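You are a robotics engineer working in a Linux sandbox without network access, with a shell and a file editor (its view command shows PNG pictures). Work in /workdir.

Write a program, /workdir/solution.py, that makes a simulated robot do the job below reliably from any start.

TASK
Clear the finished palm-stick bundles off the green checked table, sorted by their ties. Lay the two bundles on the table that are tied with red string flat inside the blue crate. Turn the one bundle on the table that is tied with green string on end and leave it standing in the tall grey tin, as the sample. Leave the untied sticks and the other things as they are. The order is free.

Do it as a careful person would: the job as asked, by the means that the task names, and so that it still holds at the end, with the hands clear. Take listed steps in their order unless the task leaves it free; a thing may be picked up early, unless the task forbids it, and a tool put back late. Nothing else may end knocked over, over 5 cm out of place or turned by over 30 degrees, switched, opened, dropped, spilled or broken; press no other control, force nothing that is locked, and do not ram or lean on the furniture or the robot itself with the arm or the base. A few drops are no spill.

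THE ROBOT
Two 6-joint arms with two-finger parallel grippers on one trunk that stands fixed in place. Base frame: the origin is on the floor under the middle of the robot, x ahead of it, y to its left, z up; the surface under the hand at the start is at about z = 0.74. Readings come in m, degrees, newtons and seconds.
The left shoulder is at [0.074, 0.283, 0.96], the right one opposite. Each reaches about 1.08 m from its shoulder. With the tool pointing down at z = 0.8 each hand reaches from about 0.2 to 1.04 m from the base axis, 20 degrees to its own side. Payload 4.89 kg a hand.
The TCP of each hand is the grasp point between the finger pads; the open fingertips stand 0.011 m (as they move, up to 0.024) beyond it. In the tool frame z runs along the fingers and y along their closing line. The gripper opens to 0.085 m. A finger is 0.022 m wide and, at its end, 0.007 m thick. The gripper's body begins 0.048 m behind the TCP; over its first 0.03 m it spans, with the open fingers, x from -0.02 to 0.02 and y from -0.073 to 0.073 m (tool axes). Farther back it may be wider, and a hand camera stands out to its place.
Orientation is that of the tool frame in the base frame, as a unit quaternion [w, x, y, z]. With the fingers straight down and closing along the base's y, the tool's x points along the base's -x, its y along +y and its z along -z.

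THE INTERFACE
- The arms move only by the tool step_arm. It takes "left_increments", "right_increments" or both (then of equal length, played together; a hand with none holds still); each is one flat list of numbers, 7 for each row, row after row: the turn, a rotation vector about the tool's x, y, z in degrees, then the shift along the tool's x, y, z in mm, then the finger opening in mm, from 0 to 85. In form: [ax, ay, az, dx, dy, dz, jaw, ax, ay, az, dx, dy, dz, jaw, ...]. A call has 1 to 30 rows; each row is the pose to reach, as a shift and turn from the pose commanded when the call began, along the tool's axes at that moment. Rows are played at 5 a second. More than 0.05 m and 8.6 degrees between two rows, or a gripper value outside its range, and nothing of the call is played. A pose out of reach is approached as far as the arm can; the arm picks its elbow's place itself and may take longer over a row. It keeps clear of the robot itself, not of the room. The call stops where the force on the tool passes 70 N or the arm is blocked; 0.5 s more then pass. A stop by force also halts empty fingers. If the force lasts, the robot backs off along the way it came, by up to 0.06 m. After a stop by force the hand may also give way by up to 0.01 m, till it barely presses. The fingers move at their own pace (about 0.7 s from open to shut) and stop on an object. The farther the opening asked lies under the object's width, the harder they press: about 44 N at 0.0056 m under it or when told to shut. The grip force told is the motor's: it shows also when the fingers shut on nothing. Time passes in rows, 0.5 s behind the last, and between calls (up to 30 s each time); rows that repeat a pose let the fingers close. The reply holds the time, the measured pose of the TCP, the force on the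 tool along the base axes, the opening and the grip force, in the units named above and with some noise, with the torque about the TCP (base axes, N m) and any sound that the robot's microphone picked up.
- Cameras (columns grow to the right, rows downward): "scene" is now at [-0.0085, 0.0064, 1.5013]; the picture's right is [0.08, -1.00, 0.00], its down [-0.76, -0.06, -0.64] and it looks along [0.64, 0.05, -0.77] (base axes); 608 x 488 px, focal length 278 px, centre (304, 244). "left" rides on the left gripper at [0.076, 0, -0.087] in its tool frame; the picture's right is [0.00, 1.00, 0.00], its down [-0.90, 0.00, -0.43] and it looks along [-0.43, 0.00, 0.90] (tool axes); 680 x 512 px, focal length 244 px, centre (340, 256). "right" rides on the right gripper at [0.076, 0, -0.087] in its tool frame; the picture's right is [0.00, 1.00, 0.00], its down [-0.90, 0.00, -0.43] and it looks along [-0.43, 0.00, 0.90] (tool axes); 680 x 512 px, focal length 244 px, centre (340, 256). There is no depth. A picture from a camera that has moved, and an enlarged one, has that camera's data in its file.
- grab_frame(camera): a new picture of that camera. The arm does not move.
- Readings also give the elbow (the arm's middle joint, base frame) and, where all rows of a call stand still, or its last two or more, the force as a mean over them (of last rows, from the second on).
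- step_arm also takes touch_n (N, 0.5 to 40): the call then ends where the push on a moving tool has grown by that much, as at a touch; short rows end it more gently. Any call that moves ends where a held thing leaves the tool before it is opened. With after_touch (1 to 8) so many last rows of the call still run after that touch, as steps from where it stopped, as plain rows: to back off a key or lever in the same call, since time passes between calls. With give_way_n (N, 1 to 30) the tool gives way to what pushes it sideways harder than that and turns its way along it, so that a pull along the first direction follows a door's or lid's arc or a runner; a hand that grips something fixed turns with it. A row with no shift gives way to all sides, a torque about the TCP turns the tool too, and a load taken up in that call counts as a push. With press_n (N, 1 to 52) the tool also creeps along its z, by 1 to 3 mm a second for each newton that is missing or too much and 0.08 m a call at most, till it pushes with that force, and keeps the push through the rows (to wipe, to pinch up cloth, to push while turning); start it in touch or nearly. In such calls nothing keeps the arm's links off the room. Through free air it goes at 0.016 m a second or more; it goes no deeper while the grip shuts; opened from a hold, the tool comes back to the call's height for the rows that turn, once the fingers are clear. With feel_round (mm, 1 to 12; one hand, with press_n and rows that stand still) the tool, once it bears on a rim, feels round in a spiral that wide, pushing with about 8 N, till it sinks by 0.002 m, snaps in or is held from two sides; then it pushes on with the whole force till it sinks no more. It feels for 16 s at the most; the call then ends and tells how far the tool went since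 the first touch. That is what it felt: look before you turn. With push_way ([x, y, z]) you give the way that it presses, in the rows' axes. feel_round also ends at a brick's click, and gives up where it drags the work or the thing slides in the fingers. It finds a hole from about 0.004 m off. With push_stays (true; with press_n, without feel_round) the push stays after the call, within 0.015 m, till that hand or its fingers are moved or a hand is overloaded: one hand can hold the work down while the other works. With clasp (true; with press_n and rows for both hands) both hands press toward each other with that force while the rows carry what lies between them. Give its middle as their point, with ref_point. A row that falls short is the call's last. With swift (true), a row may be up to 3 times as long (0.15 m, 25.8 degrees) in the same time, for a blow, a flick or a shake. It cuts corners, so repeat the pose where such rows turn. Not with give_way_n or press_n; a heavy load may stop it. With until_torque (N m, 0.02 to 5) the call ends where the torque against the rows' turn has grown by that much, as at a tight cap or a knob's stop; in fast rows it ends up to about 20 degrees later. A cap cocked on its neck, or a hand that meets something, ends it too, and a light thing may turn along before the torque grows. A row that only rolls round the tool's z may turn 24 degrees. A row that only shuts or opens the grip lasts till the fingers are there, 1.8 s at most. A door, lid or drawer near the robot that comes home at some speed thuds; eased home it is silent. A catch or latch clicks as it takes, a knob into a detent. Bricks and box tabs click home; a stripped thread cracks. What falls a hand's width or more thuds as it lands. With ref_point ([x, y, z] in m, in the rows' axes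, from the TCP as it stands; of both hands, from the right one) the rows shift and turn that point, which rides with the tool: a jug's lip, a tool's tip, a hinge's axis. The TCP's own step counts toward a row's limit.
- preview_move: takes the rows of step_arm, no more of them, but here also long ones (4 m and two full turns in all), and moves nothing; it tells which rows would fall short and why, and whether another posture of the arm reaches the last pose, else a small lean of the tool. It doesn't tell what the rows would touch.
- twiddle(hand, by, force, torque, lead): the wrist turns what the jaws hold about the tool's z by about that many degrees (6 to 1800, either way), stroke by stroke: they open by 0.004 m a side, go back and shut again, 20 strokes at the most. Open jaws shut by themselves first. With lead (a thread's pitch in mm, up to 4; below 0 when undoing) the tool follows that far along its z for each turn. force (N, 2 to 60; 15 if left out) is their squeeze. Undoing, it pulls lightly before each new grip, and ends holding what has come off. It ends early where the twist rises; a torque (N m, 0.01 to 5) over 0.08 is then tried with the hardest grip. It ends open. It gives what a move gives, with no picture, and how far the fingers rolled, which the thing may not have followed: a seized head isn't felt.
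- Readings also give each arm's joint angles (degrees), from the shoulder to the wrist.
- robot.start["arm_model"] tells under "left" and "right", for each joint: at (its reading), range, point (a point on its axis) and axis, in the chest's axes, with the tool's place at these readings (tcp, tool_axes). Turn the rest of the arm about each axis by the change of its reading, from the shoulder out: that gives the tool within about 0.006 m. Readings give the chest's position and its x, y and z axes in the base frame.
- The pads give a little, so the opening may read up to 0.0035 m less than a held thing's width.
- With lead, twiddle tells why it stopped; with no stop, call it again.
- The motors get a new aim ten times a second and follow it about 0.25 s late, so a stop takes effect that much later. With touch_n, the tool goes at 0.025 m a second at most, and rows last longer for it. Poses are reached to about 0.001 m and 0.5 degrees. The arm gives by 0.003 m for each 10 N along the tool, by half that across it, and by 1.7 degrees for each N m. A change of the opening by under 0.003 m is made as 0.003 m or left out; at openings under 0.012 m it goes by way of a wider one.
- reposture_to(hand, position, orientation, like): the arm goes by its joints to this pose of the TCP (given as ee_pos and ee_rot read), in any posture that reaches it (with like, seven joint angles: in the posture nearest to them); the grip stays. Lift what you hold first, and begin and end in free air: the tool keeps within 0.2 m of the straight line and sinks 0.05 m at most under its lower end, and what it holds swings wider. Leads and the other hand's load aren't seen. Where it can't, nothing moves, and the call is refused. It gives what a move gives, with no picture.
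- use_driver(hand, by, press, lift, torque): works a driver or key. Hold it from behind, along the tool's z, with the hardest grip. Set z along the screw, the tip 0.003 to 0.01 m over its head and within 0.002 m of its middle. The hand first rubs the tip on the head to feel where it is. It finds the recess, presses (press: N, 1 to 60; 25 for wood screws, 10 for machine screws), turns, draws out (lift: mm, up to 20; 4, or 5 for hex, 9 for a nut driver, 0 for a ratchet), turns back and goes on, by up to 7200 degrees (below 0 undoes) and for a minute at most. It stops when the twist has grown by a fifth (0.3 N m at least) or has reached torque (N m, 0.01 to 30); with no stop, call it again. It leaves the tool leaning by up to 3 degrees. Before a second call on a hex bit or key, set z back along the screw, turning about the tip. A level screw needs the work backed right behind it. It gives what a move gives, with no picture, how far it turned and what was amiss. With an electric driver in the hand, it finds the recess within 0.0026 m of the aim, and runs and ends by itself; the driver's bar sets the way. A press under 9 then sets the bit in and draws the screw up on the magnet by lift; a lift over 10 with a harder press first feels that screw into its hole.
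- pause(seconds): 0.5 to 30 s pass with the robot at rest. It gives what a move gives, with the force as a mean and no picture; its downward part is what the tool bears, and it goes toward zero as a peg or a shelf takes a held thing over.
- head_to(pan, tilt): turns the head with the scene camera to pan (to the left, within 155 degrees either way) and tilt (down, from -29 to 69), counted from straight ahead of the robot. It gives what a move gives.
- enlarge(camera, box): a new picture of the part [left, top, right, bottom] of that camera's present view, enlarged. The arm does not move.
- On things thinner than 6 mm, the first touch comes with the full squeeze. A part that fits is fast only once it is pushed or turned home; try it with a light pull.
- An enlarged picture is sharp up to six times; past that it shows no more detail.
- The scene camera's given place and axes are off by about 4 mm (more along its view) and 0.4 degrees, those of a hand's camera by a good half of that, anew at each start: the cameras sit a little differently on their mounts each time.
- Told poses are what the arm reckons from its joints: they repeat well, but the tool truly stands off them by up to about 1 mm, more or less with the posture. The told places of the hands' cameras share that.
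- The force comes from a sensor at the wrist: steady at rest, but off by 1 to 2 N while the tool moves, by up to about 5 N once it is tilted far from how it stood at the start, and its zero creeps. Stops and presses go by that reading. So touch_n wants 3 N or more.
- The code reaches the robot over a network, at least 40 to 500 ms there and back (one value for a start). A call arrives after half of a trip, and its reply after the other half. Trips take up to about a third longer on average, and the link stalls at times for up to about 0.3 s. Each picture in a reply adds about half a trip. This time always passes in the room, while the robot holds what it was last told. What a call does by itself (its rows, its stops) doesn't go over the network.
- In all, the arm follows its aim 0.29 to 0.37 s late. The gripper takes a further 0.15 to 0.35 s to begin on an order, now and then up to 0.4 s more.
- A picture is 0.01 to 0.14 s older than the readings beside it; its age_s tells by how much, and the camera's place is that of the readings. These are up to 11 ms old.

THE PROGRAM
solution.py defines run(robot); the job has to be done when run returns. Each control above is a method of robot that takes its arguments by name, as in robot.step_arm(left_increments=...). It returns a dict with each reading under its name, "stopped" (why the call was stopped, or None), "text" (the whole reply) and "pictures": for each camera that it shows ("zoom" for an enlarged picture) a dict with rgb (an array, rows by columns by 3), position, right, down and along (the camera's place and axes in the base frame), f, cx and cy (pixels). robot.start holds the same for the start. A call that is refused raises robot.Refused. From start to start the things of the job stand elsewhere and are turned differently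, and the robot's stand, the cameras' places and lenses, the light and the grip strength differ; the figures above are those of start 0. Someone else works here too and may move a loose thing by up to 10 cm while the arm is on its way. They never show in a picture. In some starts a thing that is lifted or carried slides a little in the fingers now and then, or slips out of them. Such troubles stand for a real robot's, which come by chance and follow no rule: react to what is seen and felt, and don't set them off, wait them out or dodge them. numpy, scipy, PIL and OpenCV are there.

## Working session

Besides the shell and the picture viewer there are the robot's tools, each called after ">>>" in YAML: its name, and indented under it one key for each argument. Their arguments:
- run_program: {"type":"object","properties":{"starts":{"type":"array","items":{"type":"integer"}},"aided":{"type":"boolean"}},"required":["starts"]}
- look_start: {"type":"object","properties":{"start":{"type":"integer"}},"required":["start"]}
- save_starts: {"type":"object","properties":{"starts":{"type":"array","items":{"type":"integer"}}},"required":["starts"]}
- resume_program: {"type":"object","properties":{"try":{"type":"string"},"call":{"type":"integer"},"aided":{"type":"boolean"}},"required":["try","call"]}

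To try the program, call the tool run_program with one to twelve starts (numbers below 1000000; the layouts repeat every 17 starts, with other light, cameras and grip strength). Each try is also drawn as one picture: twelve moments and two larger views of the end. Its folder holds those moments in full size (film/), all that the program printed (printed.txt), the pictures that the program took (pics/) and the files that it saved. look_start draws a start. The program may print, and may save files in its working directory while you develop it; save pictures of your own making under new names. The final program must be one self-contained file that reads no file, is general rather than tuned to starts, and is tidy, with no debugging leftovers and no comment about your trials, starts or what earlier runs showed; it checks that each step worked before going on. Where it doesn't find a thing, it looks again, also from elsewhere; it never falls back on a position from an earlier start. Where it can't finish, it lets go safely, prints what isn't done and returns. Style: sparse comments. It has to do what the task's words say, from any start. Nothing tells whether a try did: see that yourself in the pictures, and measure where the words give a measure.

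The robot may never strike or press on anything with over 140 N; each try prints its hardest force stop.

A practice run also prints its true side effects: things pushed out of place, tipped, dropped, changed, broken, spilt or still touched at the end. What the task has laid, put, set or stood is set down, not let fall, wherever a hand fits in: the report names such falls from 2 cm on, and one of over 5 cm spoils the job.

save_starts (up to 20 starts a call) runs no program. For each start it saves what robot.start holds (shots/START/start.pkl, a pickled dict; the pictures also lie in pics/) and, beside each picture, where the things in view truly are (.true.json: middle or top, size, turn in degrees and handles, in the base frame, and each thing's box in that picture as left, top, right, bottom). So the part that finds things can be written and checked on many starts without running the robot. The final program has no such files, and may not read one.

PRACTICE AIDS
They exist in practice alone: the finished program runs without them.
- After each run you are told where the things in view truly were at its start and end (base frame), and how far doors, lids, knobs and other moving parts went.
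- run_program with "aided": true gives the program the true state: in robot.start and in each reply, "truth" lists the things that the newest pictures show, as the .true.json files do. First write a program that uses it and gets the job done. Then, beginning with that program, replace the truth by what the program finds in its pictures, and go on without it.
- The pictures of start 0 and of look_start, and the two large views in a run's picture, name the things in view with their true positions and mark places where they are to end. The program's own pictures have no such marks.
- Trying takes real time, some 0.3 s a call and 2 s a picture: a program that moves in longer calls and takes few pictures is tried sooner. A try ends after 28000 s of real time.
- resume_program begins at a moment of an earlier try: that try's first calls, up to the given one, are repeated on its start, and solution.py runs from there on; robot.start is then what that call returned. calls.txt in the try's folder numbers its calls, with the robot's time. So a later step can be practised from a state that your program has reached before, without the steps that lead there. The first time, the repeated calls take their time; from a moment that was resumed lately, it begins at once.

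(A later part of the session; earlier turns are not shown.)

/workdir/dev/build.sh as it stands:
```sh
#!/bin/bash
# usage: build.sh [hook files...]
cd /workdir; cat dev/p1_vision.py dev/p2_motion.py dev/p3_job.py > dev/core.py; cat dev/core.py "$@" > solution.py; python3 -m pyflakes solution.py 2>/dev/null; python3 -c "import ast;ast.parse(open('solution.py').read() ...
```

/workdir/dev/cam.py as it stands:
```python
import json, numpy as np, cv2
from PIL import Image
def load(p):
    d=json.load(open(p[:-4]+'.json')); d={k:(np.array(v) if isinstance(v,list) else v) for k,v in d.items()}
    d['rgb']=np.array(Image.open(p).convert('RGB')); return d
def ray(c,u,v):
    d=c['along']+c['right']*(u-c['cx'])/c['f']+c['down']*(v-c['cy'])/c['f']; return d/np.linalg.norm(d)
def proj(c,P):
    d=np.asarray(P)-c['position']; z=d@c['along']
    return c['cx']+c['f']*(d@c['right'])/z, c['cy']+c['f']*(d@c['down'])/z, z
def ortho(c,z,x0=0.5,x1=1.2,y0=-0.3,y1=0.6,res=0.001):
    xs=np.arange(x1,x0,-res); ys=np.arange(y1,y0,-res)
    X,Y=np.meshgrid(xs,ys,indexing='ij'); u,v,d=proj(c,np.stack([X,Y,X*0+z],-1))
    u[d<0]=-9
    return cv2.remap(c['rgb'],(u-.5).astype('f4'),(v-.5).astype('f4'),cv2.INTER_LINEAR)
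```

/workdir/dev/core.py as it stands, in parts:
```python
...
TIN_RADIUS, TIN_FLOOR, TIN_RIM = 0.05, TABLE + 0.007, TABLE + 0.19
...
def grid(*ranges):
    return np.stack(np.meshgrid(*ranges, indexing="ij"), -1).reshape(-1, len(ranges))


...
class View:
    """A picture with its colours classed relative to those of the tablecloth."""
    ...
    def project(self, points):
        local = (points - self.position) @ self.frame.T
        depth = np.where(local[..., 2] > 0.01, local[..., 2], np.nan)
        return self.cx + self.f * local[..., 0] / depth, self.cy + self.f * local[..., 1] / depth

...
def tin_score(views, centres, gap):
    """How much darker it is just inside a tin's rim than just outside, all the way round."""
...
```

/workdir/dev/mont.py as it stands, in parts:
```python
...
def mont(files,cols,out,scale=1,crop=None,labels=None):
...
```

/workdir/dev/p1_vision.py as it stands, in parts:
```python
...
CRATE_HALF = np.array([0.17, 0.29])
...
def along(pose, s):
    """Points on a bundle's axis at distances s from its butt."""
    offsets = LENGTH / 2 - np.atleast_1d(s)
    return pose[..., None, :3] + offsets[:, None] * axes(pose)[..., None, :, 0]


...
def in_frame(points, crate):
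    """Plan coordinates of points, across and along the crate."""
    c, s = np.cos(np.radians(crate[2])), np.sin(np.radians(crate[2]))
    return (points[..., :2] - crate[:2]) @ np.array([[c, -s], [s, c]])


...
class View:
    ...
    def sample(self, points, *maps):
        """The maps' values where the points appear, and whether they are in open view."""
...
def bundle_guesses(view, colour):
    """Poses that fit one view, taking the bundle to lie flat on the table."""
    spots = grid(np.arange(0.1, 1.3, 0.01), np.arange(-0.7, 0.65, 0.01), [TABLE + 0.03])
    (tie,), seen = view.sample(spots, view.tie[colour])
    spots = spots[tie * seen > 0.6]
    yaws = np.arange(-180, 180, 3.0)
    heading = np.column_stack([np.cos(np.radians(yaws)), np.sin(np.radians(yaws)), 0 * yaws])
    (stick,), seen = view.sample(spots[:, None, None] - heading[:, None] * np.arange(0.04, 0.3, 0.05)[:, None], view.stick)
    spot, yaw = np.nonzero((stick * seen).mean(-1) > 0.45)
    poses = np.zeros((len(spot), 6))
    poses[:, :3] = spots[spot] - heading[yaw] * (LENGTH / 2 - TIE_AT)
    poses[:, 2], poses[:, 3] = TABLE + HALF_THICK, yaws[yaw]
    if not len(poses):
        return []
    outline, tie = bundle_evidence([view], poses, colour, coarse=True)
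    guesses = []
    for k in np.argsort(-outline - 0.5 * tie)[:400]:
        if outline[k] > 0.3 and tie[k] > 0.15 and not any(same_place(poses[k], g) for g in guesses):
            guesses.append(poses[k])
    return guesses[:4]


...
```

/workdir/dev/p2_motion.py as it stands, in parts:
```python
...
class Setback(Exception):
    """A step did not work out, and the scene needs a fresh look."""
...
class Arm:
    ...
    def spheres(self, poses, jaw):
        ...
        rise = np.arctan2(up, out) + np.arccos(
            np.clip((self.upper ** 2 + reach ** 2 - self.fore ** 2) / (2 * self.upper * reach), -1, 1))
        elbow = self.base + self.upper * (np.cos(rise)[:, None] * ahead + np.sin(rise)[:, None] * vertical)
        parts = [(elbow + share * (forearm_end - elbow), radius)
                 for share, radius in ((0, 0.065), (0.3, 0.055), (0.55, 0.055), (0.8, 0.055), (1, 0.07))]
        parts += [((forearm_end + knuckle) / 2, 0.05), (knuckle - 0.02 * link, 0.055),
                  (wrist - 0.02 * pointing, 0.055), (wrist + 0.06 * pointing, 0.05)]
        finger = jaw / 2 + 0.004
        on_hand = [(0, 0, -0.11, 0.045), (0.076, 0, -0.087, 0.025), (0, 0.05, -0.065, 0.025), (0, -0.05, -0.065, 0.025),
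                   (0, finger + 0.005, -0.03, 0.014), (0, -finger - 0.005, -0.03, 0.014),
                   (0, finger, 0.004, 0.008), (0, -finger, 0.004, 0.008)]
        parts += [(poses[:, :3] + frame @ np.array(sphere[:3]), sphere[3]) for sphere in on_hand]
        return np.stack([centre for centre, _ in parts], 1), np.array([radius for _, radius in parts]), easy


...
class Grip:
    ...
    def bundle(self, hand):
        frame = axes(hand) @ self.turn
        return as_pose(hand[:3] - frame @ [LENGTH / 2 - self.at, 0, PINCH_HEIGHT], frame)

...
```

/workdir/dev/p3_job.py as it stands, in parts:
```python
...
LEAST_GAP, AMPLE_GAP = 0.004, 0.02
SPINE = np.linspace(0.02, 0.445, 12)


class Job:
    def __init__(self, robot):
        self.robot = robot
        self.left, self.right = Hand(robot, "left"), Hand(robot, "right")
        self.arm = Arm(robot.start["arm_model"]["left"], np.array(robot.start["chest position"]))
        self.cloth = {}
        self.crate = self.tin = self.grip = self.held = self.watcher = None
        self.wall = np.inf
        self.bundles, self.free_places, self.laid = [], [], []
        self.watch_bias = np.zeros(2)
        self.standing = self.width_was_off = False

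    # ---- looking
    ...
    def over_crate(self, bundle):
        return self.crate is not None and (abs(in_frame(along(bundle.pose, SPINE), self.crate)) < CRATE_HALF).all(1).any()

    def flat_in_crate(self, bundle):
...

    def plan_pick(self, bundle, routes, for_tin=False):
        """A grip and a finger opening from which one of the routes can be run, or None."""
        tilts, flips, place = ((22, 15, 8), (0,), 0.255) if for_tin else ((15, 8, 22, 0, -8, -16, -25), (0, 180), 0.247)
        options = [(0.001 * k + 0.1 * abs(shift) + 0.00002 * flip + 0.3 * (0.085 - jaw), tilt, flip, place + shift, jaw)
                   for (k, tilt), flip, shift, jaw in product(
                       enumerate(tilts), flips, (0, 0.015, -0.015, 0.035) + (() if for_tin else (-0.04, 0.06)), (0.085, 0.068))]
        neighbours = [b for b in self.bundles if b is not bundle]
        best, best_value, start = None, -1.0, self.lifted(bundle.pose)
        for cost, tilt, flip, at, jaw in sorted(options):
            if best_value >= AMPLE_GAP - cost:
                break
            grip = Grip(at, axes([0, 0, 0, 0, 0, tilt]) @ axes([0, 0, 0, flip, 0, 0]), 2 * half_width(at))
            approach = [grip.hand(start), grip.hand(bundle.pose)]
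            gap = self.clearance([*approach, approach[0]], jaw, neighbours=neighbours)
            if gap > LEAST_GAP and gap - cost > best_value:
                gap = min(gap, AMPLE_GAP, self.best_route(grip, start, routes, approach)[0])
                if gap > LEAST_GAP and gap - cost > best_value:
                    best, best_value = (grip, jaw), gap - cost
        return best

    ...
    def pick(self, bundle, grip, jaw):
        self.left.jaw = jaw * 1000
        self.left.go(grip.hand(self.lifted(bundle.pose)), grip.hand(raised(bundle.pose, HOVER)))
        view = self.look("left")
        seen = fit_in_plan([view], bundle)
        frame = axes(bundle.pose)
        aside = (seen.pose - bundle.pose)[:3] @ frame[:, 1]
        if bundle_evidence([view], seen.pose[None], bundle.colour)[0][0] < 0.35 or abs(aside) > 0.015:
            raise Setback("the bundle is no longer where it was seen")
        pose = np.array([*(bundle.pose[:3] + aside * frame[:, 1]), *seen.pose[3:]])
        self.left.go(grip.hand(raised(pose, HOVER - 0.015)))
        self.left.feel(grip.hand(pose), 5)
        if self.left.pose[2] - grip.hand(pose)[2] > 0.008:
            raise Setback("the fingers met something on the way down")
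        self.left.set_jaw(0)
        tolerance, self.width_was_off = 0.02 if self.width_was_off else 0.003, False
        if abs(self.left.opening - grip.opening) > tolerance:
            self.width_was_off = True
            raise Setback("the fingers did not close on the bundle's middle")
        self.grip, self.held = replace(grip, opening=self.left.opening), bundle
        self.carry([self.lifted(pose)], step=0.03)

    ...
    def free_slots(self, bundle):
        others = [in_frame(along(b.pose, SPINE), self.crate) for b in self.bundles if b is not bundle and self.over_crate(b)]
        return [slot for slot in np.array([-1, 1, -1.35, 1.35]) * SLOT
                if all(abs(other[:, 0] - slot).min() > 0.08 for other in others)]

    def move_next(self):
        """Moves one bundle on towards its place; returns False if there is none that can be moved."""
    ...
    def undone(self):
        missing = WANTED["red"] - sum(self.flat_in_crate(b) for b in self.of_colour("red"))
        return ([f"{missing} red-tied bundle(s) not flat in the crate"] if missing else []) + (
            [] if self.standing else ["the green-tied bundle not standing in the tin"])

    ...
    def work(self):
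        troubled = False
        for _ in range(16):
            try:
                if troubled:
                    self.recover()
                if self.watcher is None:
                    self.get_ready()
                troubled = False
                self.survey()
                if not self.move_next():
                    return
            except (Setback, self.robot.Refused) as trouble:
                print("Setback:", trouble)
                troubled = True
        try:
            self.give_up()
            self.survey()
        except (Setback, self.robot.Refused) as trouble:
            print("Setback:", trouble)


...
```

```bash
cd /workdir; cp dev/p3_job.py dev/p3_job_before_tidy.py; python3 - <<'EOF'
import re
p='dev/p3_job.py'
s=open(p).read()

old=s[s.index('    def plan_pick('):s.index('        neighbours = [b for b in self.bundles if b is not bundle]')]
new='''    def plan_pick(self, bundle, routes, for_tin=False):
        """A grip and a finger opening from which one of the routes can be run, or None."""
'''
s=s.replace(old,new)
s=s.replace('''        for cost, tilt, flip, at, jaw in sorted(options):
''','''        for cost, tilt, flip, at, jaw in grip_options(for_tin):
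''')
s=s.replace('''SPINE = np.linspace(0.02, 0.445, 12)

''','''SPINE = np.linspace(0.02, 0.445, 12)


def grip_options(for_tin):
    """Cost, hand tilt, hand flip, distance from the butt and finger opening of each grip, cheapest first."""
    if for_tin:
        middle, shifts, tilts, flips = 0.255, (0, 0.015, -0.015, 0.035), (22, 15, 8), (0,)
    else:
        middle, shifts = 0.247, (0, 0.015, -0.015, 0.035, -0.04, 0.06)
        tilts, flips = (15, 8, 22, 0, -8, -16, -25), (0, 180)
    return sorted((0.001 * rank + 0.1 * abs(shift) + 0.00002 * flip + 0.3 * (0.085 - jaw),
                   tilt, flip, middle + shift, jaw)
                  for (rank, tilt), flip, shift, jaw in product(enumerate(tilts), flips, shifts, (0.085, 0.068)))

''')
s=s.replace('''        tolerance, self.width_was_off = 0.02 if self.width_was_off else 0.003, False
        if abs(self.left.opening - grip.opening) > tolerance:
            self.width_was_off = True
            raise Setback("the fingers did not close on the bundle's middle")
''','''        tolerance = 0.02 if self.width_was_off else 0.003
        self.width_was_off = abs(self.left.opening - grip.opening) > tolerance
        if self.width_was_off:
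            raise Setback("the fingers did not close on the bundle's middle")
''')
s=s.replace('''        return self.crate is not None and (abs(in_frame(along(bundle.pose, SPINE), self.crate)) < CRATE_HALF).all(1).any()
''','''        spine = along(bundle.pose, SPINE)
        return self.crate is not None and (abs(in_frame(spine, self.crate)) < CRATE_HALF).all(1).any()
''')
s=s.replace('''        others = [in_frame(along(b.pose, SPINE), self.crate) for b in self.bundles if b is not bundle and self.over_crate(b)]
''','''        others = [in_frame(along(b.pose, SPINE), self.crate)
                  for b in self.bundles if b is not bundle and self.over_crate(b)]
''')
s=s.replace('''        troubled = False
        for _ in range(16):
''','''        troubled = stuck = False
        for _ in range(16):
''')
s=s.replace('''                if not self.move_next():
                    return
''','''                if self.move_next():
                    stuck = False
                elif stuck or not self.undone():
                    return
                else:
                    stuck = True
''')
open(p,'w').write(s)

p='dev/p2_motion.py'
s=open(p).read()
s=s.replace('''        on_hand = [(0, 0, -0.11, 0.045), (0.076, 0, -0.087, 0.025), (0, 0.05, -0.065, 0.025), (0, -0.05, -0.065, 0.025),
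''','''        on_hand = [(0, 0, -0.11, 0.045), (0.076, 0, -0.087, 0.025),
                   (0, 0.05, -0.065, 0.025), (0, -0.05, -0.065, 0.025),
''')
open(p,'w').write(s)
p='dev/p1_vision.py'
s=open(p).read()
s=s.replace('''    (stick,), seen = view.sample(spots[:, None, None] - heading[:, None] * np.arange(0.04, 0.3, 0.05)[:, None], view.stick)
''','''    rays = spots[:, None, None] - heading[:, None] * np.arange(0.04, 0.3, 0.05)[:, None]
    (stick,), seen = view.sample(rays, view.stick)
''')
open(p,'w').write(s)
EOF
dev/build.sh; diff dev/p3_job_before_tidy.py dev/p3_job.py; awk 'length>120{print FILENAME": "FNR": "length}' solution.py; python3 -m pyflakes solution.py; grep -n "open(\|imwrite\|truth\|pickle" solution.py
```

```text
19a20,31
> def grip_options(for_tin):
>     """Cost, hand tilt, hand flip, distance from the butt and finger opening of each grip, cheapest first."""
>     if for_tin:
>         middle, shifts, tilts, flips = 0.255, (0, 0.015, -0.015, 0.035), (22, 15, 8), (0,)
>     else:
>         middle, shifts = 0.247, (0, 0.015, -0.015, 0.035, -0.04, 0.06)
>         tilts, flips = (15, 8, 22, 0, -8, -16, -25), (0, 180)
>     return sorted((0.001 * rank + 0.1 * abs(shift) + 0.00002 * flip + 0.3 * (0.085 - jaw),
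>                    tilt, flip, middle + shift, jaw)
>                   for (rank, tilt), flip, shift, jaw in product(enumerate(tilts), flips, shifts, (0.085, 0.068)))
> 
> 
70c82,83
<         return self.crate is not None and (abs(in_frame(along(bundle.pose, SPINE), self.crate)) < CRATE_HALF).all(1).any()
---
>         spine = along(bundle.pose, SPINE)
>         return self.crate is not None and (abs(in_frame(spine, self.crate)) < CRATE_HALF).all(1).any()
200,203d212
<         tilts, flips, place = ((22, 15, 8), (0,), 0.255) if for_tin else ((15, 8, 22, 0, -8, -16, -25), (0, 180), 0.247)
<         options = [(0.001 * k + 0.1 * abs(shift) + 0.00002 * flip + 0.3 * (0.085 - jaw), tilt, flip, place + shift, jaw)
<                    for (k, tilt), flip, shift, jaw in product(
<                        enumerate(tilts), flips, (0, 0.015, -0.015, 0.035) + (() if for_tin else (-0.04, 0.06)), (0.085, 0.068))]
206c215
<         for cost, tilt, flip, at, jaw in sorted(options):
---
>         for cost, tilt, flip, at, jaw in grip_options(for_tin):
259,261c268,270
<         tolerance, self.width_was_off = 0.02 if self.width_was_off else 0.003, False
<         if abs(self.left.opening - grip.opening) > tolerance:
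<             self.width_was_off = True
---
>         tolerance = 0.02 if self.width_was_off else 0.003
>         self.width_was_off = abs(self.left.opening - grip.opening) > tolerance
>         if self.width_was_off:
362c371,372
<         others = [in_frame(along(b.pose, SPINE), self.crate) for b in self.bundles if b is not bundle and self.over_crate(b)]
---
>         others = [in_frame(along(b.pose, SPINE), self.crate)
>                   for b in self.bundles if b is not bundle and self.over_crate(b)]
402c412
<         troubled = False
---
>         troubled = stuck = False
411c421,423
<                 if not self.move_next():
---
>                 if self.move_next():
>                     stuck = False
>                 elif stuck or not self.undone():
412a425,426
>                 else:
>                     stuck = True
python3.13: No module named pyflakes
```

```bash
cd /workdir; python3 - <<'EOF'
import ast,re,builtins,collections
src=open('solution.py').read()
t=ast.parse(src)
defs=[]
for n in ast.walk(t):
    if isinstance(n,(ast.FunctionDef,ast.ClassDef)): defs.append(n.name)
for n in t.body:
    if isinstance(n,ast.Assign):
        for x in ast.walk(n.targets[0]):
            if isinstance(x,ast.Name): defs.append(x.id)
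    if isinstance(n,(ast.Import,ast.ImportFrom)):
        defs+= [a.asname or a.name for a in n.names]
for d in sorted(set(defs)):
    c=len(re.findall(r'\b'+d+r'\b',src))
    if c<2: print('unused',d)
# unused locals/args
for f in ast.walk(t):
    if isinstance(f,ast.FunctionDef):
        st={x.id for x in ast.walk(f) if isinstance(x,ast.Name) and isinstance(x.ctx,ast.Store)}|{a.arg for a in f.args.args}
        ld={x.id for x in ast.walk(f) if isinstance(x,ast.Name) and isinstance(x.ctx,ast.Load)}
        u=st-ld-{'_','self'}
        if u: print(f.name,u)
# attributes only stored
st=collections.Counter(); ld=collections.Counter()
for x in ast.walk(t):
    if isinstance(x,ast.Attribute):
        (st if isinstance(x.ctx,ast.Store) else ld)[x.attr]+=1
print([a for a in st if not ld[a]])
# undefined names
alln={x.id for x in ast.walk(t) if isinstance(x,ast.Name) and isinstance(x.ctx,ast.Store)}|{a.arg for f in ast.walk(t) if isinstance(f,(ast.FunctionDef,ast.Lambda)) for a in f.args.args+([f.args.vararg] if f.args.vararg else [])+([f.args.kwarg] if f.args.kwarg else [])}|set(defs)|set(dir(builtins))|{'trouble'}
print({x.id for x in ast.walk(t) if isinstance(x,ast.Name)}-alln)
EOF
grep -n "\.feel(\|def feel" solution.py; tail -8 solution.py
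```

```text
[]
set()
424:    def feel(self, pose, force, step=0.01):
765:        self.left.feel(aim, force, step)
780:        self.left.feel(grip.hand(pose), 5)
880:            self.left.feel(raised(pose, TABLE + HALF_THICK - pose[2]), 4)
            print("Setback:", trouble)


def run(robot):
    job = Job(robot)
    job.work()
    undone = job.undone()
    print("Not done: " + "; ".join(undone) if undone else "Done: red ties in the crate, green tie in the tin.")
```

>>> run_program:
  starts: [3401,3402,3403,3404,3405,3406,3407,3408,3409,3410,3411,3412]
  aided: false

```text
start 3401: the program ran to its end; ended at 209 s after 111 calls; force stops 0; side effects: none; picture: runs/017_start3401/film.png
truly, at the start (base frame, m): red-tied stick bundle middle [0.906, 0.18, 0.758], turned 90.0 degrees; crate top [0.48, -0.04, 0.752], turned 90.0 degrees; red-tied stick bundle middle [0.906, 0.31, 0.758], turned 90.0 degrees; tied stick bundle middle [0.924, 0.025, 0.759], turned 99.0 degrees; tall stick tin middle [0.816, 0.451, 0.835], turned -23.0 degrees; bundle crate middle [0.48, -0.04, 0.8], turned 90.0 degrees
truly, at the end (base frame, m): red-tied stick bundle middle [0.532, -0.035, 0.77], turned 0.0 degrees; crate top [0.48, -0.04, 0.752], turned 90.0 degrees; red-tied stick bundle middle [0.423, -0.035, 0.77], turned 1.0 degrees; tied stick bundle middle [0.779, 0.432, 0.986], turned -39.0 degrees; tall stick tin middle [0.816, 0.451, 0.835], turned -23.0 degrees
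Done: red ties in the crate, green tie in the tin.

start 3402: the program ran to its end; ended at 219 s after 105 calls; force stops 0; side effects: none; picture: runs/017_start3402/film.png
truly, at the start (base frame, m): red-tied stick bundle middle [0.806, 0.18, 0.758], turned 90.0 degrees; crate top [0.38, -0.04, 0.752], turned 90.0 degrees; red-tied stick bundle middle [0.806, 0.31, 0.758], turned 90.0 degrees; tied stick bundle middle [0.824, 0.025, 0.759], turned 99.0 degrees; tall stick tin middle [0.798, 0.477, 0.836], turned 72.0 degrees; green raffia roll middle [0.535, 0.455, 0.78], turned 90.0 degrees
truly, at the end (base frame, m): red-tied stick bundle middle [0.326, -0.042, 0.77], turned 0.0 degrees; crate top [0.38, -0.04, 0.752], turned 90.0 degrees; red-tied stick bundle middle [0.435, -0.044, 0.77], turned 0.0 degrees; tied stick bundle middle [0.754, 0.467, 0.985], turned -58.0 degrees; tall stick tin middle [0.798, 0.477, 0.836], turned 72.0 degrees
Done: red ties in the crate, green tie in the tin.

start 3403: the program ran to its end; ended at 203 s after 107 calls; force stops 0; side effects: none; picture: runs/017_start3403/film.png
truly, at the start (base frame, m): red-tied stick bundle middle [0.856, 0.18, 0.758], turned 90.0 degrees; crate top [0.43, -0.04, 0.752], turned 90.0 degrees; red-tied stick bundle middle [0.856, 0.31, 0.758], turned 90.0 degrees; tied stick bundle middle [0.874, 0.025, 0.759], turned 99.0 degrees; tall stick tin middle [0.878, 0.475, 0.836], turned -102.0 degrees; bundle crate middle [0.43, -0.04, 0.8], turned 90.0 degrees; green raffia roll middle [0.585, 0.455, 0.78], turned 90.0 degrees
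truly, at the end (base frame, m): red-tied stick bundle middle [0.376, -0.033, 0.77], turned 0.0 degrees; crate top [0.43, -0.04, 0.752], turned 90.0 degrees; red-tied stick bundle middle [0.487, -0.04, 0.77], turned 180.0 degrees; tied stick bundle middle [0.837, 0.461, 0.99], turned -51.0 degrees; tall stick tin middle [0.878, 0.475, 0.836], turned -102.0 degrees
Done: red ties in the crate, green tie in the tin.

start 3404: the program ran to its end; ended at 211 s after 108 calls; force stops 0; side effects: none; picture: runs/017_start3404/film.png
truly, at the start (base frame, m): red-tied stick bundle middle [0.856, 0.18, 0.758], turned 90.0 degrees; crate top [0.43, -0.04, 0.752], turned 90.0 degrees; red-tied stick bundle middle [0.856, 0.31, 0.758], turned 90.0 degrees; tied stick bundle middle [0.874, 0.025, 0.759], turned 99.0 degrees; tall stick tin middle [0.718, 0.475, 0.836], turned 98.0 degrees; bundle crate middle [0.43, -0.04, 0.8], turned 90.0 degrees
truly, at the end (base frame, m): red-tied stick bundle middle [0.487, -0.039, 0.77], turned 179.0 degrees; crate top [0.43, -0.04, 0.752], turned 90.0 degrees; red-tied stick bundle middle [0.376, -0.037, 0.77], turned 0.0 degrees; tied stick bundle middle [0.698, 0.512, 0.983], turned 0.0 degrees; tall stick tin middle [0.718, 0.475, 0.836], turned 98.0 degrees
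Done: red ties in the crate, green tie in the tin.

start 3405: the program ran to its end; ended at 209 s after 106 calls; force stops 0; side effects: none; picture: runs/017_start3405/film.png
truly, at the start (base frame, m): red-tied stick bundle middle [0.906, 0.18, 0.758], turned 90.0 degrees; crate top [0.468, 0.044, 0.752], turned -90.0 degrees; red-tied stick bundle middle [0.906, 0.31, 0.758], turned 90.0 degrees; tied stick bundle middle [0.924, 0.026, 0.759], turned 99.0 degrees; tall stick tin middle [0.788, 0.444, 0.835], turned -161.0 degrees; green raffia roll middle [0.635, 0.455, 0.78], turned 90.0 degrees
truly, at the end (base frame, m): red-tied stick bundle middle [0.415, 0.05, 0.77], turned 0.0 degrees; crate top [0.468, 0.044, 0.752], turned -90.0 degrees; red-tied stick bundle middle [0.525, 0.047, 0.77], turned 0.0 degrees; tied stick bundle middle [0.753, 0.479, 0.98], turned -97.0 degrees; tall stick tin middle [0.788, 0.444, 0.835], turned -161.0 degrees
Done: red ties in the crate, green tie in the tin.

start 3406: the program ran to its end; ended at 210 s after 106 calls; force stops 0; side effects: none; picture: runs/017_start3406/film.png
truly, at the start (base frame, m): red-tied stick bundle middle [0.856, 0.18, 0.758], turned 90.0 degrees; crate top [0.43, -0.04, 0.752], turned 90.0 degrees; red-tied stick bundle middle [0.784, 0.324, 0.758], turned 94.0 degrees; tied stick bundle middle [0.874, 0.026, 0.759], turned 99.0 degrees; tall stick tin middle [0.847, 0.479, 0.836], turned 8.0 degrees
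truly, at the end (base frame, m): red-tied stick bundle middle [0.482, -0.04, 0.77], turned -180.0 degrees; crate top [0.43, -0.04, 0.752], turned 90.0 degrees; red-tied stick bundle middle [0.372, -0.043, 0.77], turned 1.0 degrees; tied stick bundle middle [0.8, 0.497, 0.98], turned -95.0 degrees; tall stick tin middle [0.846, 0.478, 0.836], turned 8.0 degrees
Done: red ties in the crate, green tie in the tin.

start 3407: the program ran to its end; ended at 237 s after 107 calls; force stops 0; side effects: none; picture: runs/017_start3407/film.png
truly, at the start (base frame, m): red-tied stick bundle middle [0.906, 0.18, 0.758], turned 90.0 degrees; crate top [0.48, -0.04, 0.752], turned 90.0 degrees; red-tied stick bundle middle [0.906, 0.31, 0.758], turned 90.0 degrees; tied stick bundle middle [0.924, 0.025, 0.759], turned 99.0 degrees; tall stick tin middle [0.902, 0.473, 0.836], turned 16.0 degrees; bundle crate middle [0.48, -0.04, 0.8], turned 90.0 degrees
truly, at the end (base frame, m): red-tied stick bundle middle [0.539, -0.032, 0.77], turned 0.0 degrees; crate top [0.48, -0.04, 0.752], turned 90.0 degrees; red-tied stick bundle middle [0.429, -0.033, 0.77], turned 0.0 degrees; tied stick bundle middle [0.861, 0.497, 0.982], turned -93.0 degrees; tall stick tin middle [0.901, 0.473, 0.836], turned 16.0 degrees
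Done: red ties in the crate, green tie in the tin.

start 3408: the program ran to its end; ended at 265 s after 142 calls; force stops 0; side effects: none; picture: runs/017_start3408/film.png
truly, at the start (base frame, m): red-tied stick bundle middle [0.856, 0.23, 0.758], turned 90.0 degrees; crate top [0.43, 0.01, 0.752], turned 90.0 degrees; red-tied stick bundle middle [0.856, 0.36, 0.758], turned 90.0 degrees; tied stick bundle middle [0.874, 0.075, 0.759], turned 99.0 degrees; tall stick tin middle [0.748, 0.497, 0.835], turned 59.0 degrees
truly, at the end (base frame, m): red-tied stick bundle middle [0.378, 0.01, 0.77], turned 0.0 degrees; crate top [0.43, 0.01, 0.752], turned 90.0 degrees; red-tied stick bundle middle [0.488, 0.008, 0.77], turned 0.0 degrees; tied stick bundle middle [0.716, 0.528, 0.982], turned 24.0 degrees; tall stick tin middle [0.748, 0.498, 0.835], turned 60.0 degrees
Not done: the green-tied bundle not standing in the tin

start 3409: the program ran to its end; ended at 226 s after 109 calls; force stops 0; side effects: none; picture: runs/017_start3409/film.png
truly, at the start (base frame, m): red-tied stick bundle middle [0.806, 0.18, 0.758], turned 90.0 degrees; crate top [0.38, -0.04, 0.752], turned 90.0 degrees; red-tied stick bundle middle [0.806, 0.31, 0.758], turned 90.0 degrees; tied stick bundle middle [0.824, 0.025, 0.759], turned 99.0 degrees; tall stick tin middle [0.985, 0.457, 0.835], turned 112.0 degrees; green raffia roll middle [0.535, 0.455, 0.78], turned 90.0 degrees; bundle crate middle [0.38, -0.04, 0.8], turned 90.0 degrees
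truly, at the end (base frame, m): red-tied stick bundle middle [0.326, -0.04, 0.77], turned -179.0 degrees; crate top [0.38, -0.04, 0.752], turned 90.0 degrees; red-tied stick bundle middle [0.437, -0.036, 0.77], turned 0.0 degrees; tied stick bundle middle [0.936, 0.451, 0.98], turned -64.0 degrees; tall stick tin middle [0.985, 0.457, 0.835], turned 112.0 degrees
Done: red ties in the crate, green tie in the tin.

start 3410: the program ran to its end; ended at 214 s after 106 calls; force stops 0; side effects: none; picture: runs/017_start3410/film.png
truly, at the start (base frame, m): red-tied stick bundle middle [0.806, 0.18, 0.758], turned 90.0 degrees; crate top [0.38, -0.04, 0.752], turned 90.0 degrees; red-tied stick bundle middle [0.806, 0.31, 0.758], turned 90.0 degrees; tied stick bundle middle [0.824, 0.025, 0.759], turned 99.0 degrees; tall stick tin middle [0.947, 0.425, 0.835], turned 93.0 degrees; green raffia roll middle [0.535, 0.455, 0.78], turned 90.0 degrees
truly, at the end (base frame, m): red-tied stick bundle middle [0.323, -0.039, 0.77], turned 0.0 degrees; crate top [0.38, -0.04, 0.752], turned 90.0 degrees; red-tied stick bundle middle [0.433, -0.042, 0.77], turned 0.0 degrees; tied stick bundle middle [0.9, 0.444, 0.98], turned -88.0 degrees; tall stick tin middle [0.947, 0.425, 0.835], turned 93.0 degrees
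Done: red ties in the crate, green tie in the tin.

start 3411: the program ran to its end; ended at 217 s after 106 calls; force stops 0; side effects: none; picture: runs/017_start3411/film.png
truly, at the start (base frame, m): red-tied stick bundle middle [0.856, 0.23, 0.758], turned 90.0 degrees; crate top [0.43, 0.01, 0.752], turned 90.0 degrees; red-tied stick bundle middle [0.856, 0.36, 0.758], turned 90.0 degrees; tied stick bundle middle [0.874, 0.075, 0.759], turned 99.0 degrees; tall stick tin middle [0.748, 0.507, 0.835], turned -31.0 degrees; green raffia roll middle [0.585, 0.505, 0.78], turned 90.0 degrees
truly, at the end (base frame, m): red-tied stick bundle middle [0.373, 0.005, 0.77], turned 1.0 degrees; crate top [0.43, 0.01, 0.752], turned 90.0 degrees; red-tied stick bundle middle [0.483, 0.004, 0.77], turned 0.0 degrees; tied stick bundle middle [0.705, 0.499, 0.988], turned -58.0 degrees; tall stick tin middle [0.748, 0.507, 0.835], turned -31.0 degrees
Done: red ties in the crate, green tie in the tin.

start 3412: the program ran to its end; ended at 220 s after 109 calls; force stops 0; side effects: none; picture: runs/017_start3412/film.png
truly, at the start (base frame, m): red-tied stick bundle middle [0.906, 0.23, 0.758], turned 90.0 degrees; crate top [0.48, 0.01, 0.752], turned 90.0 degrees; red-tied stick bundle middle [0.849, 0.389, 0.758], turned 91.0 degrees; tied stick bundle middle [0.924, 0.075, 0.759], turned 99.0 degrees; tall stick tin middle [0.93, 0.513, 0.836], turned -174.0 degrees; bundle crate middle [0.48, 0.01, 0.8], turned 90.0 degrees
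truly, at the end (base frame, m): red-tied stick bundle middle [0.423, 0.015, 0.77], turned -1.0 degrees; crate top [0.48, 0.01, 0.752], turned 90.0 degrees; red-tied stick bundle middle [0.534, 0.012, 0.77], turned -180.0 degrees; tied stick bundle middle [0.878, 0.511, 0.98], turned -72.0 degrees; tall stick tin middle [0.929, 0.514, 0.836], turned -175.0 degrees
Done: red ties in the crate, green tie in the tin.
```

View /workdir/runs/017_start3408/film.png

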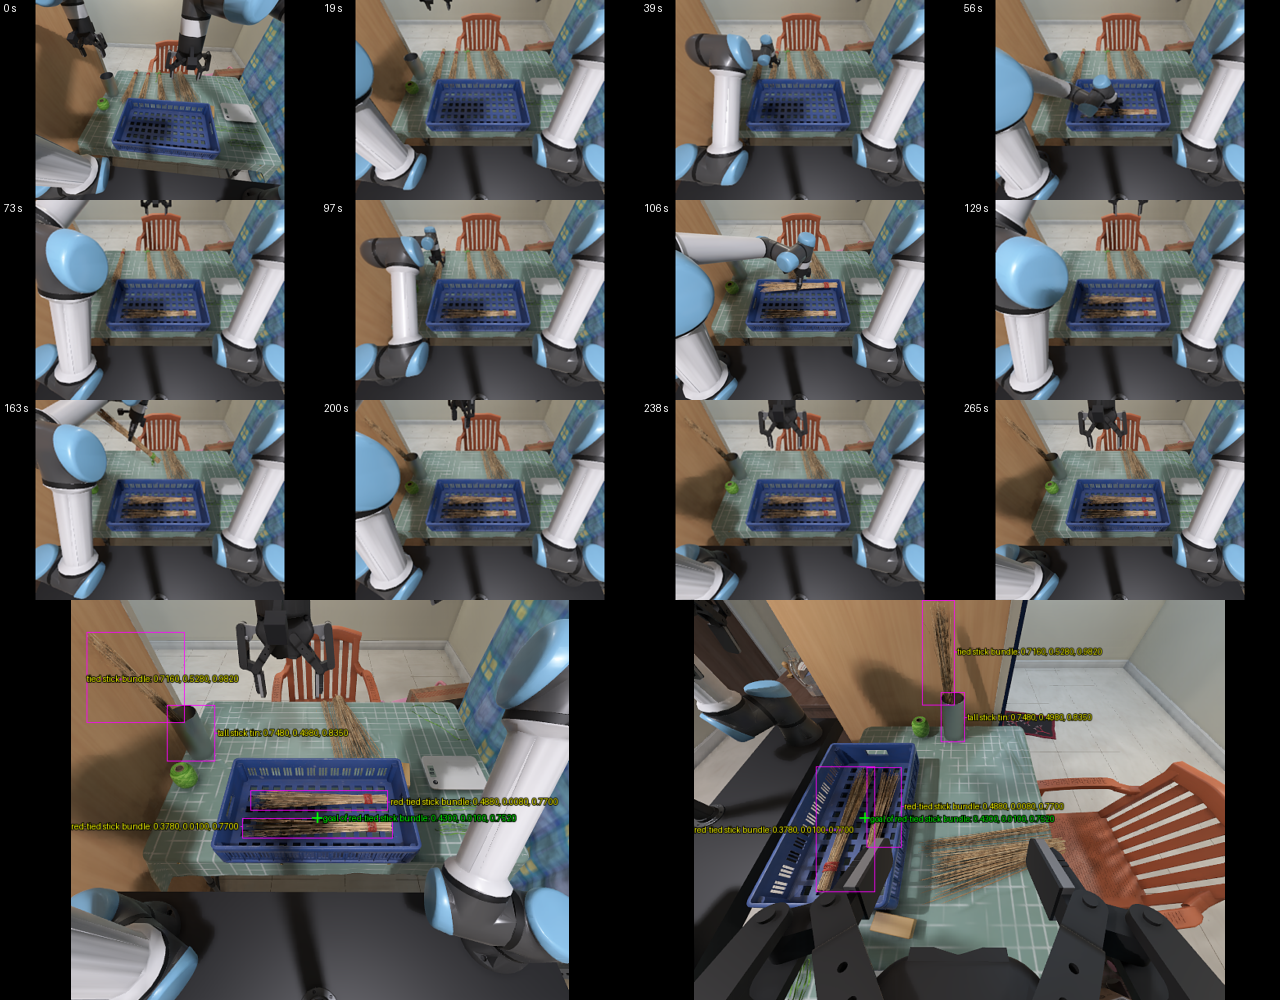

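```bash
cd /workdir; ls runs/017_start3408/pics | grep png | tr '\n' ' '; cat dev/margins.py; cat dev/mont.py; tail -45 runs/017_start3408/calls.txt | cut -c1-150
```

```text
000_left.png 000_right.png 000_scene.png 004_right.png 007_zoom.png 011_zoom.png 014_zoom.png 018_zoom.png 022_left.png 032_left.png 033_scene.png 044_zoom.png 047_zoom.png 051_zoom.png 054_zoom.png 059_left.png 069_left.png 070_scene.png 080_zoom.png 084_zoom.png 087_zoom.png 090_zoom.png 093_zoom.png 095_left.png 105_zoom.png 110_zoom.png 121_zoom.png 124_zoom.png 127_zoom.png 131_zoom.png 134_zoom.png 137_zoom.png 141_zoom.png 144_zoom.png 148_zoom.png 151_zoom.png 154_zoom.png 157_zoom.png 161_zoom.png 164_zoom.png 167_zoom.png 171_zoom.png import sys,glob,json,numpy as np; sys.path.insert(0,'/workdir/dev')
from core import *
from cam import load
from multiprocessing import Pool
def fill(views,tin):
    mouth = grid(np.arange(-0.04, 0.041, 0.004), np.arange(-0.04, 0.041, 0.004), [0.0])
    mouth = mouth[np.linalg.norm(mouth, axis=1) < 0.04] + [*tin, TIN_RIM]
    m = Mean(20.0)
    for view in views:
        (stick,), seen = view.sample(mouth[None], view.stick); m.add(stick, seen)
    return m.value[0]
def one(d):
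    Z=[z for z in sorted(glob.glob(d+'/pics/*zoom.png')) if json.load(open(z[:-3]+'json'))['f']<500]
    cl=np.median([View(load(z)).cloth for z in Z[:4]],0); out=d[5:]
    for G in (Z[:4],Z[-4:]):
        V=[View(load(z),True,cl) for z in G]
        tin=find_tin(V,least=0); c=grid(np.arange(0.3, 1.2, 0.006), np.arange(-0.3, 0.62, 0.006)); c=c[np.linalg.norm(c-tin,axis=1)>0.04]
        cr=find_crate(V,least=0)
        out+=f' | tin {tin_score(V,tin[None],.006)[0]:.2f}/{tin_score(V,c,.006).max():.2f} fill {fill(V,tin):.2f} cr {crate_score(V,cr[None],[.005,.008])[0]:.2f}'
        for b in find_bundles(V,WANTED,cr,find_wall(V)):
            o,t=bundle_evidence(V,b.pose[None],b.colour); out+=f' {b.colour[0]}{o[0]:.2f},{t[0]:.2f}'
    return out
if __name__=='__main__':
    with Pool(2) as p:
        for r in p.map(one,[d for a in sys.argv[1:] for d in sorted(glob.glob(f'runs/{a}_*'))]): print(r)
import sys
from PIL import Image, ImageDraw
def mont(files,cols,out,scale=1,crop=None,labels=None):
    ims=[Image.open(f).convert('RGB') if isinstance(f,str) else f for f in files]
    if crop: ims=[i.crop(crop) for i in ims]
    ims=[i.resize((int(i.width*scale),int(i.height*scale)),Image.LANCZOS) for i in ims]
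    w=max(i.width for i in ims);h=max(i.height for i in ims)
    rows=(len(ims)+cols-1)//cols
    M=Image.new('RGB',(w*cols,h*rows))
    for k,i in enumerate(ims):
        M.paste(i,(k%cols*w,k//cols*h))
        ImageDraw.Draw(M).text((k%cols*w+3,k//cols*h+3),str(labels[k] if labels else k),fill=(255,255,0))
    M.save(out)
98 203.4 s preview_move
99 205.4 s step_arm
100 205.5 s enlarge
101 205.7 s preview_move
102 208.1 s step_arm
103 208.2 s enlarge
104 208.4 s preview_move
105 210.8 s step_arm
106 211.0 s enlarge
107 215.4 s preview_move
108 218.0 s step_arm
109 218.1 s enlarge
110 218.3 s preview_move
111 221.9 s step_arm
112 222.0 s enlarge
113 222.2 s preview_move
114 225.6 s step_arm
115 225.7 s enlarge
116 225.9 s preview_move
117 228.9 s step_arm
118 229.0 s enlarge
119 238.2 s preview_move
120 240.0 s step_arm
121 240.2 s enlarge
122 240.3 s preview_move
123 242.3 s step_arm
124 242.4 s enlarge
125 242.6 s preview_move
126 245.0 s step_arm
127 245.1 s enlarge
128 245.3 s preview_move
129 247.7 s step_arm
130 247.8 s enlarge
131 251.4 s preview_move
132 254.0 s step_arm
133 254.1 s enlarge
134 254.3 s preview_move
135 257.9 s step_arm
136 258.0 s enlarge
137 258.2 s preview_move
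138 261.6 s step_arm
139 261.7 s enlarge
140 261.9 s preview_move
141 264.9 s step_arm
142 265.0 s enlarge
```

```bash
cd /workdir; python3 dev/margins.py 017; python3 - <<'EOF'
import sys; sys.path.insert(0,'dev')
from mont import mont
d='runs/017_start3408/pics/'
mont([d+f'{k}_zoom.png' for k in (121,124,127,131,134,137)],3,'dev/m3408.png',0.7)
EOF
```

```text
017_start3401 | tin 0.93/0.47 fill 0.00 cr 0.93 r0.83,0.92 r0.67,0.89 g0.76,0.91 | tin 0.78/0.51 fill 0.70 cr 0.93 r0.85,0.87 r0.66,0.87 g0.40,0.35
017_start3402 | tin 0.92/0.45 fill 0.00 cr 0.74 r0.79,0.93 r0.66,0.92 g0.75,0.94 | tin 0.66/0.43 fill 0.67 cr 0.74 r0.78,0.91 r0.69,0.86
017_start3403 | tin 0.93/0.47 fill 0.00 cr 0.91 r0.81,0.92 r0.61,0.92 g0.75,0.93 | tin 0.81/0.47 fill 0.60 cr 0.91 r0.71,0.92 r0.62,0.88
017_start3404 | tin 0.93/0.47 fill 0.00 cr 0.92 r0.80,0.93 r0.67,0.92 g0.76,0.93 | tin 0.83/0.45 fill 0.89 cr 0.91 r0.80,0.88 r0.67,0.88
017_start3405 | tin 0.93/0.38 fill 0.00 cr 0.94 r0.84,0.91 r0.64,0.86 g0.77,0.86 | tin 0.89/0.40 fill 0.92 cr 0.94 r0.81,0.89 r0.77,0.84
017_start3406 | tin 0.93/0.44 fill 0.00 cr 0.89 r0.83,0.94 r0.66,0.93 g0.78,0.93 | tin 0.77/0.48 fill 0.85 cr 0.89 r0.83,0.89 r0.73,0.88
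017_start3407 | tin 0.94/0.43 fill 0.00 cr 0.88 r0.80,0.93 r0.63,0.93 g0.74,0.94 | tin 0.78/0.46 fill 0.85 cr 0.89 r0.80,0.88 r0.53,0.85
017_start3408 | tin 0.88/0.67 fill 0.00 cr 0.88 r0.81,0.93 r0.66,0.86 g0.75,0.93 | tin 0.63/0.70 fill 0.00 cr 0.93 r0.81,0.92 r0.67,0.89
017_start3409 | tin 0.94/0.44 fill 0.00 cr 0.90 r0.85,0.91 r0.66,0.91 g0.77,0.93 | tin 0.80/0.49 fill 0.81 cr 0.91 r0.79,0.89 r0.69,0.87
017_start3410 | tin 0.95/0.47 fill 0.00 cr 0.91 r0.85,0.91 r0.66,0.89 g0.75,0.91 | tin 0.76/0.52 fill 0.89 cr 0.91 r0.80,0.89 r0.70,0.85
017_start3411 | tin 0.92/0.67 fill 0.00 cr 0.79 r0.77,0.90 r0.64,0.86 g0.70,0.89 | tin 0.69/0.68 fill 0.91 cr 0.79 r0.79,0.89 r0.63,0.85
017_start3412 | tin 0.94/0.41 fill 0.00 cr 0.94 r0.86,0.92 r0.68,0.88 g0.77,0.88 | tin 0.77/0.42 fill 0.78 cr 0.94 r0.75,0.92 r0.70,0.89
```

View /workdir/dev/m3408.png

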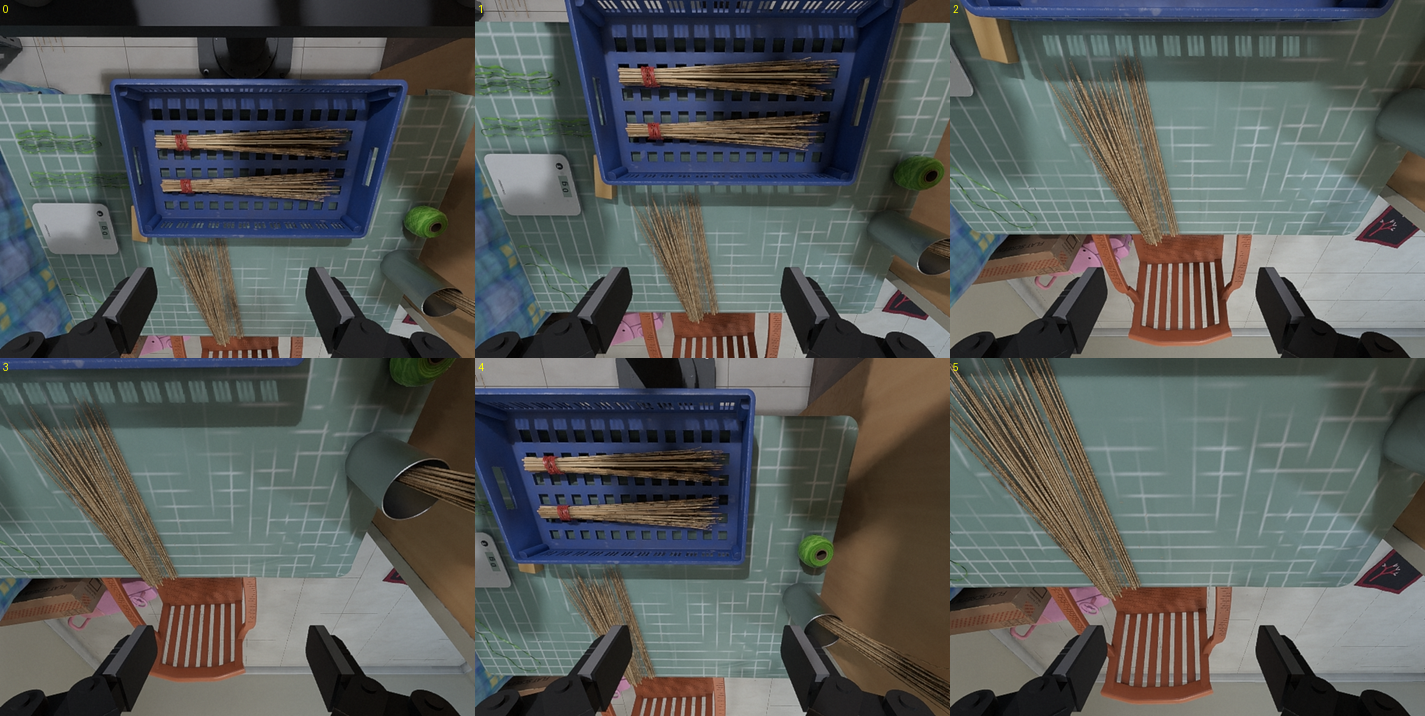

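```bash
cd /workdir; cat > dev/tinfalse.py <<'EOF'
import sys,glob,json,numpy as np; sys.path.insert(0,'/workdir/dev')
from core import *
from cam import load
from PIL import Image, ImageDraw
from mont import mont
d=sys.argv[1]
Z=[z for z in sorted(glob.glob(d+'/pics/*zoom.png')) if json.load(open(z[:-3]+'json'))['f']<500]
cl=np.median([View(load(z)).cloth for z in Z[:4]],0)
G=Z[12:16]
V=[View(load(z),True,cl) for z in G]
c=grid(np.arange(0.3, 1.2, 0.006), np.arange(-0.3, 0.62, 0.006))
s=tin_score(V,c,.006); best=[]
for k in np.argsort(-s)[:2000]:
    if all(np.linalg.norm(c[k]-b)>0.05 for b in best):
        best.append(c[k]); print(c[k],s[k].round(2),[tin_score([v],c[k][None],.006)[0].round(2) for v in V])
    if len(best)>3: break
ims=[]
for z,v in zip(G,V):
    im=Image.open(z).convert('RGB'); D=ImageDraw.Draw(im)
    a=np.radians(np.arange(0,361,12))
    for b,col in zip(best,['red','yellow','cyan','magenta']):
        u,w=v.project(np.column_stack([b[0]+.05*np.cos(a),b[1]+.05*np.sin(a),0*a+TIN_RIM]))
        if np.isfinite(u).all(): D.line(list(zip(u,w)),fill=col)
    ims.append(im)
mont(ims,2,'dev/m_tin.png',0.9)
EOF
python3 dev/tinfalse.py runs/017_start3408
```

```text
[1.158 0.45 ] 0.67 [np.float32(0.0), np.float32(0.0), np.float32(0.0), np.float32(0.67)]
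[0.75  0.498] 0.66 [np.float32(0.0), np.float32(0.41), np.float32(0.0), np.float32(0.67)]
[0.522 0.204] 0.52 [np.float32(0.38), np.float32(0.61), np.float32(0.0), np.float32(0.0)]
[ 0.33  -0.192] 0.48 [np.float32(0.38), np.float32(0.56), np.float32(0.0), np.float32(0.0)]
```

View /workdir/dev/m_tin.png

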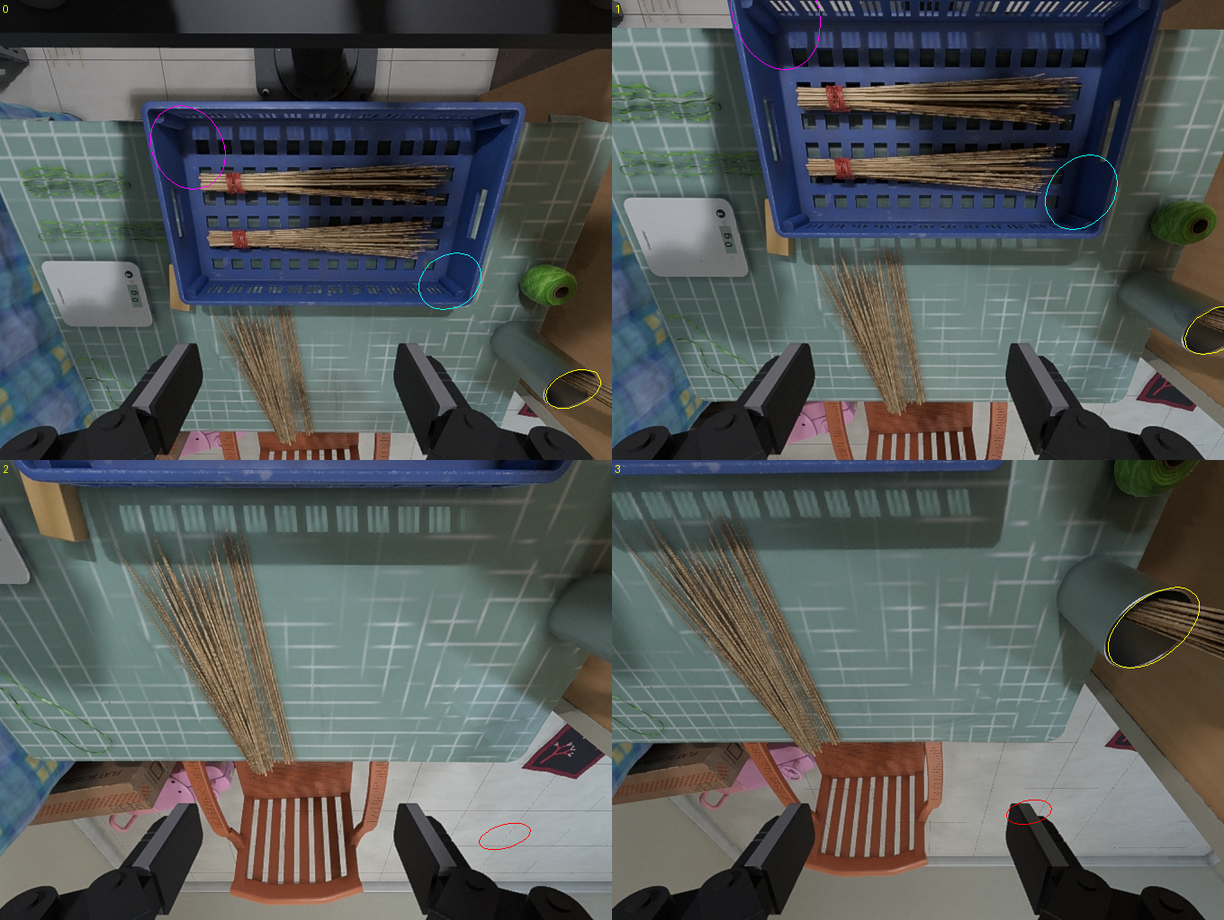

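```bash
cd /workdir; cat > dev/fingertips.py <<'EOF'
import sys,glob,json,numpy as np,cv2; sys.path.insert(0,'/workdir/dev')
from core import *
from cam import load
from PIL import Image
from mont import mont
ims=[];L=[]
for d in sorted(glob.glob('runs/017_*'))+sorted(glob.glob('runs/013_*'))[:8]:
    Z=[z for z in sorted(glob.glob(d+'/pics/*zoom.png')) if json.load(open(z[:-3]+'json'))['f']<500]
    p=load(Z[3]); v=View(p)
    rgb=p['rgb'].copy()
    e=cv2.morphologyEx(v.open.astype(np.uint8),cv2.MORPH_GRADIENT,np.ones((2,2),np.uint8))>0
    rgb[e]=[255,0,0]
    ims.append(Image.fromarray(rgb[280:,100:580])); L.append(d[-6:]+f" f{p['f']:.0f}")
mont(ims,4,'dev/m_f.png',0.7,labels=L)
EOF
python3 dev/fingertips.py; cat runs/017_start3408/pics/000_left.json; echo; cat runs/017_start3407/pics/000_left.json
```

```text
{"position": [0.4391, 0.3684, 1.312], "right": [0.0006, 1.0, -0.0005], "down": [0.9029, -0.0003, 0.4298], "along": [0.4298, -0.0007, -0.9029], "f": 244.1, "cx": 340.0, "cy": 256.0, "age_s": 0.052}
{"position": [0.3648, 0.3463, 1.2828], "right": [0.0007, 1.0, 0.0002], "down": [0.9021, -0.0008, 0.4316], "along": [0.4316, -0.0001, -0.9021], "f": 244.1, "cx": 340.0, "cy": 256.0, "age_s": 0.04}
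```

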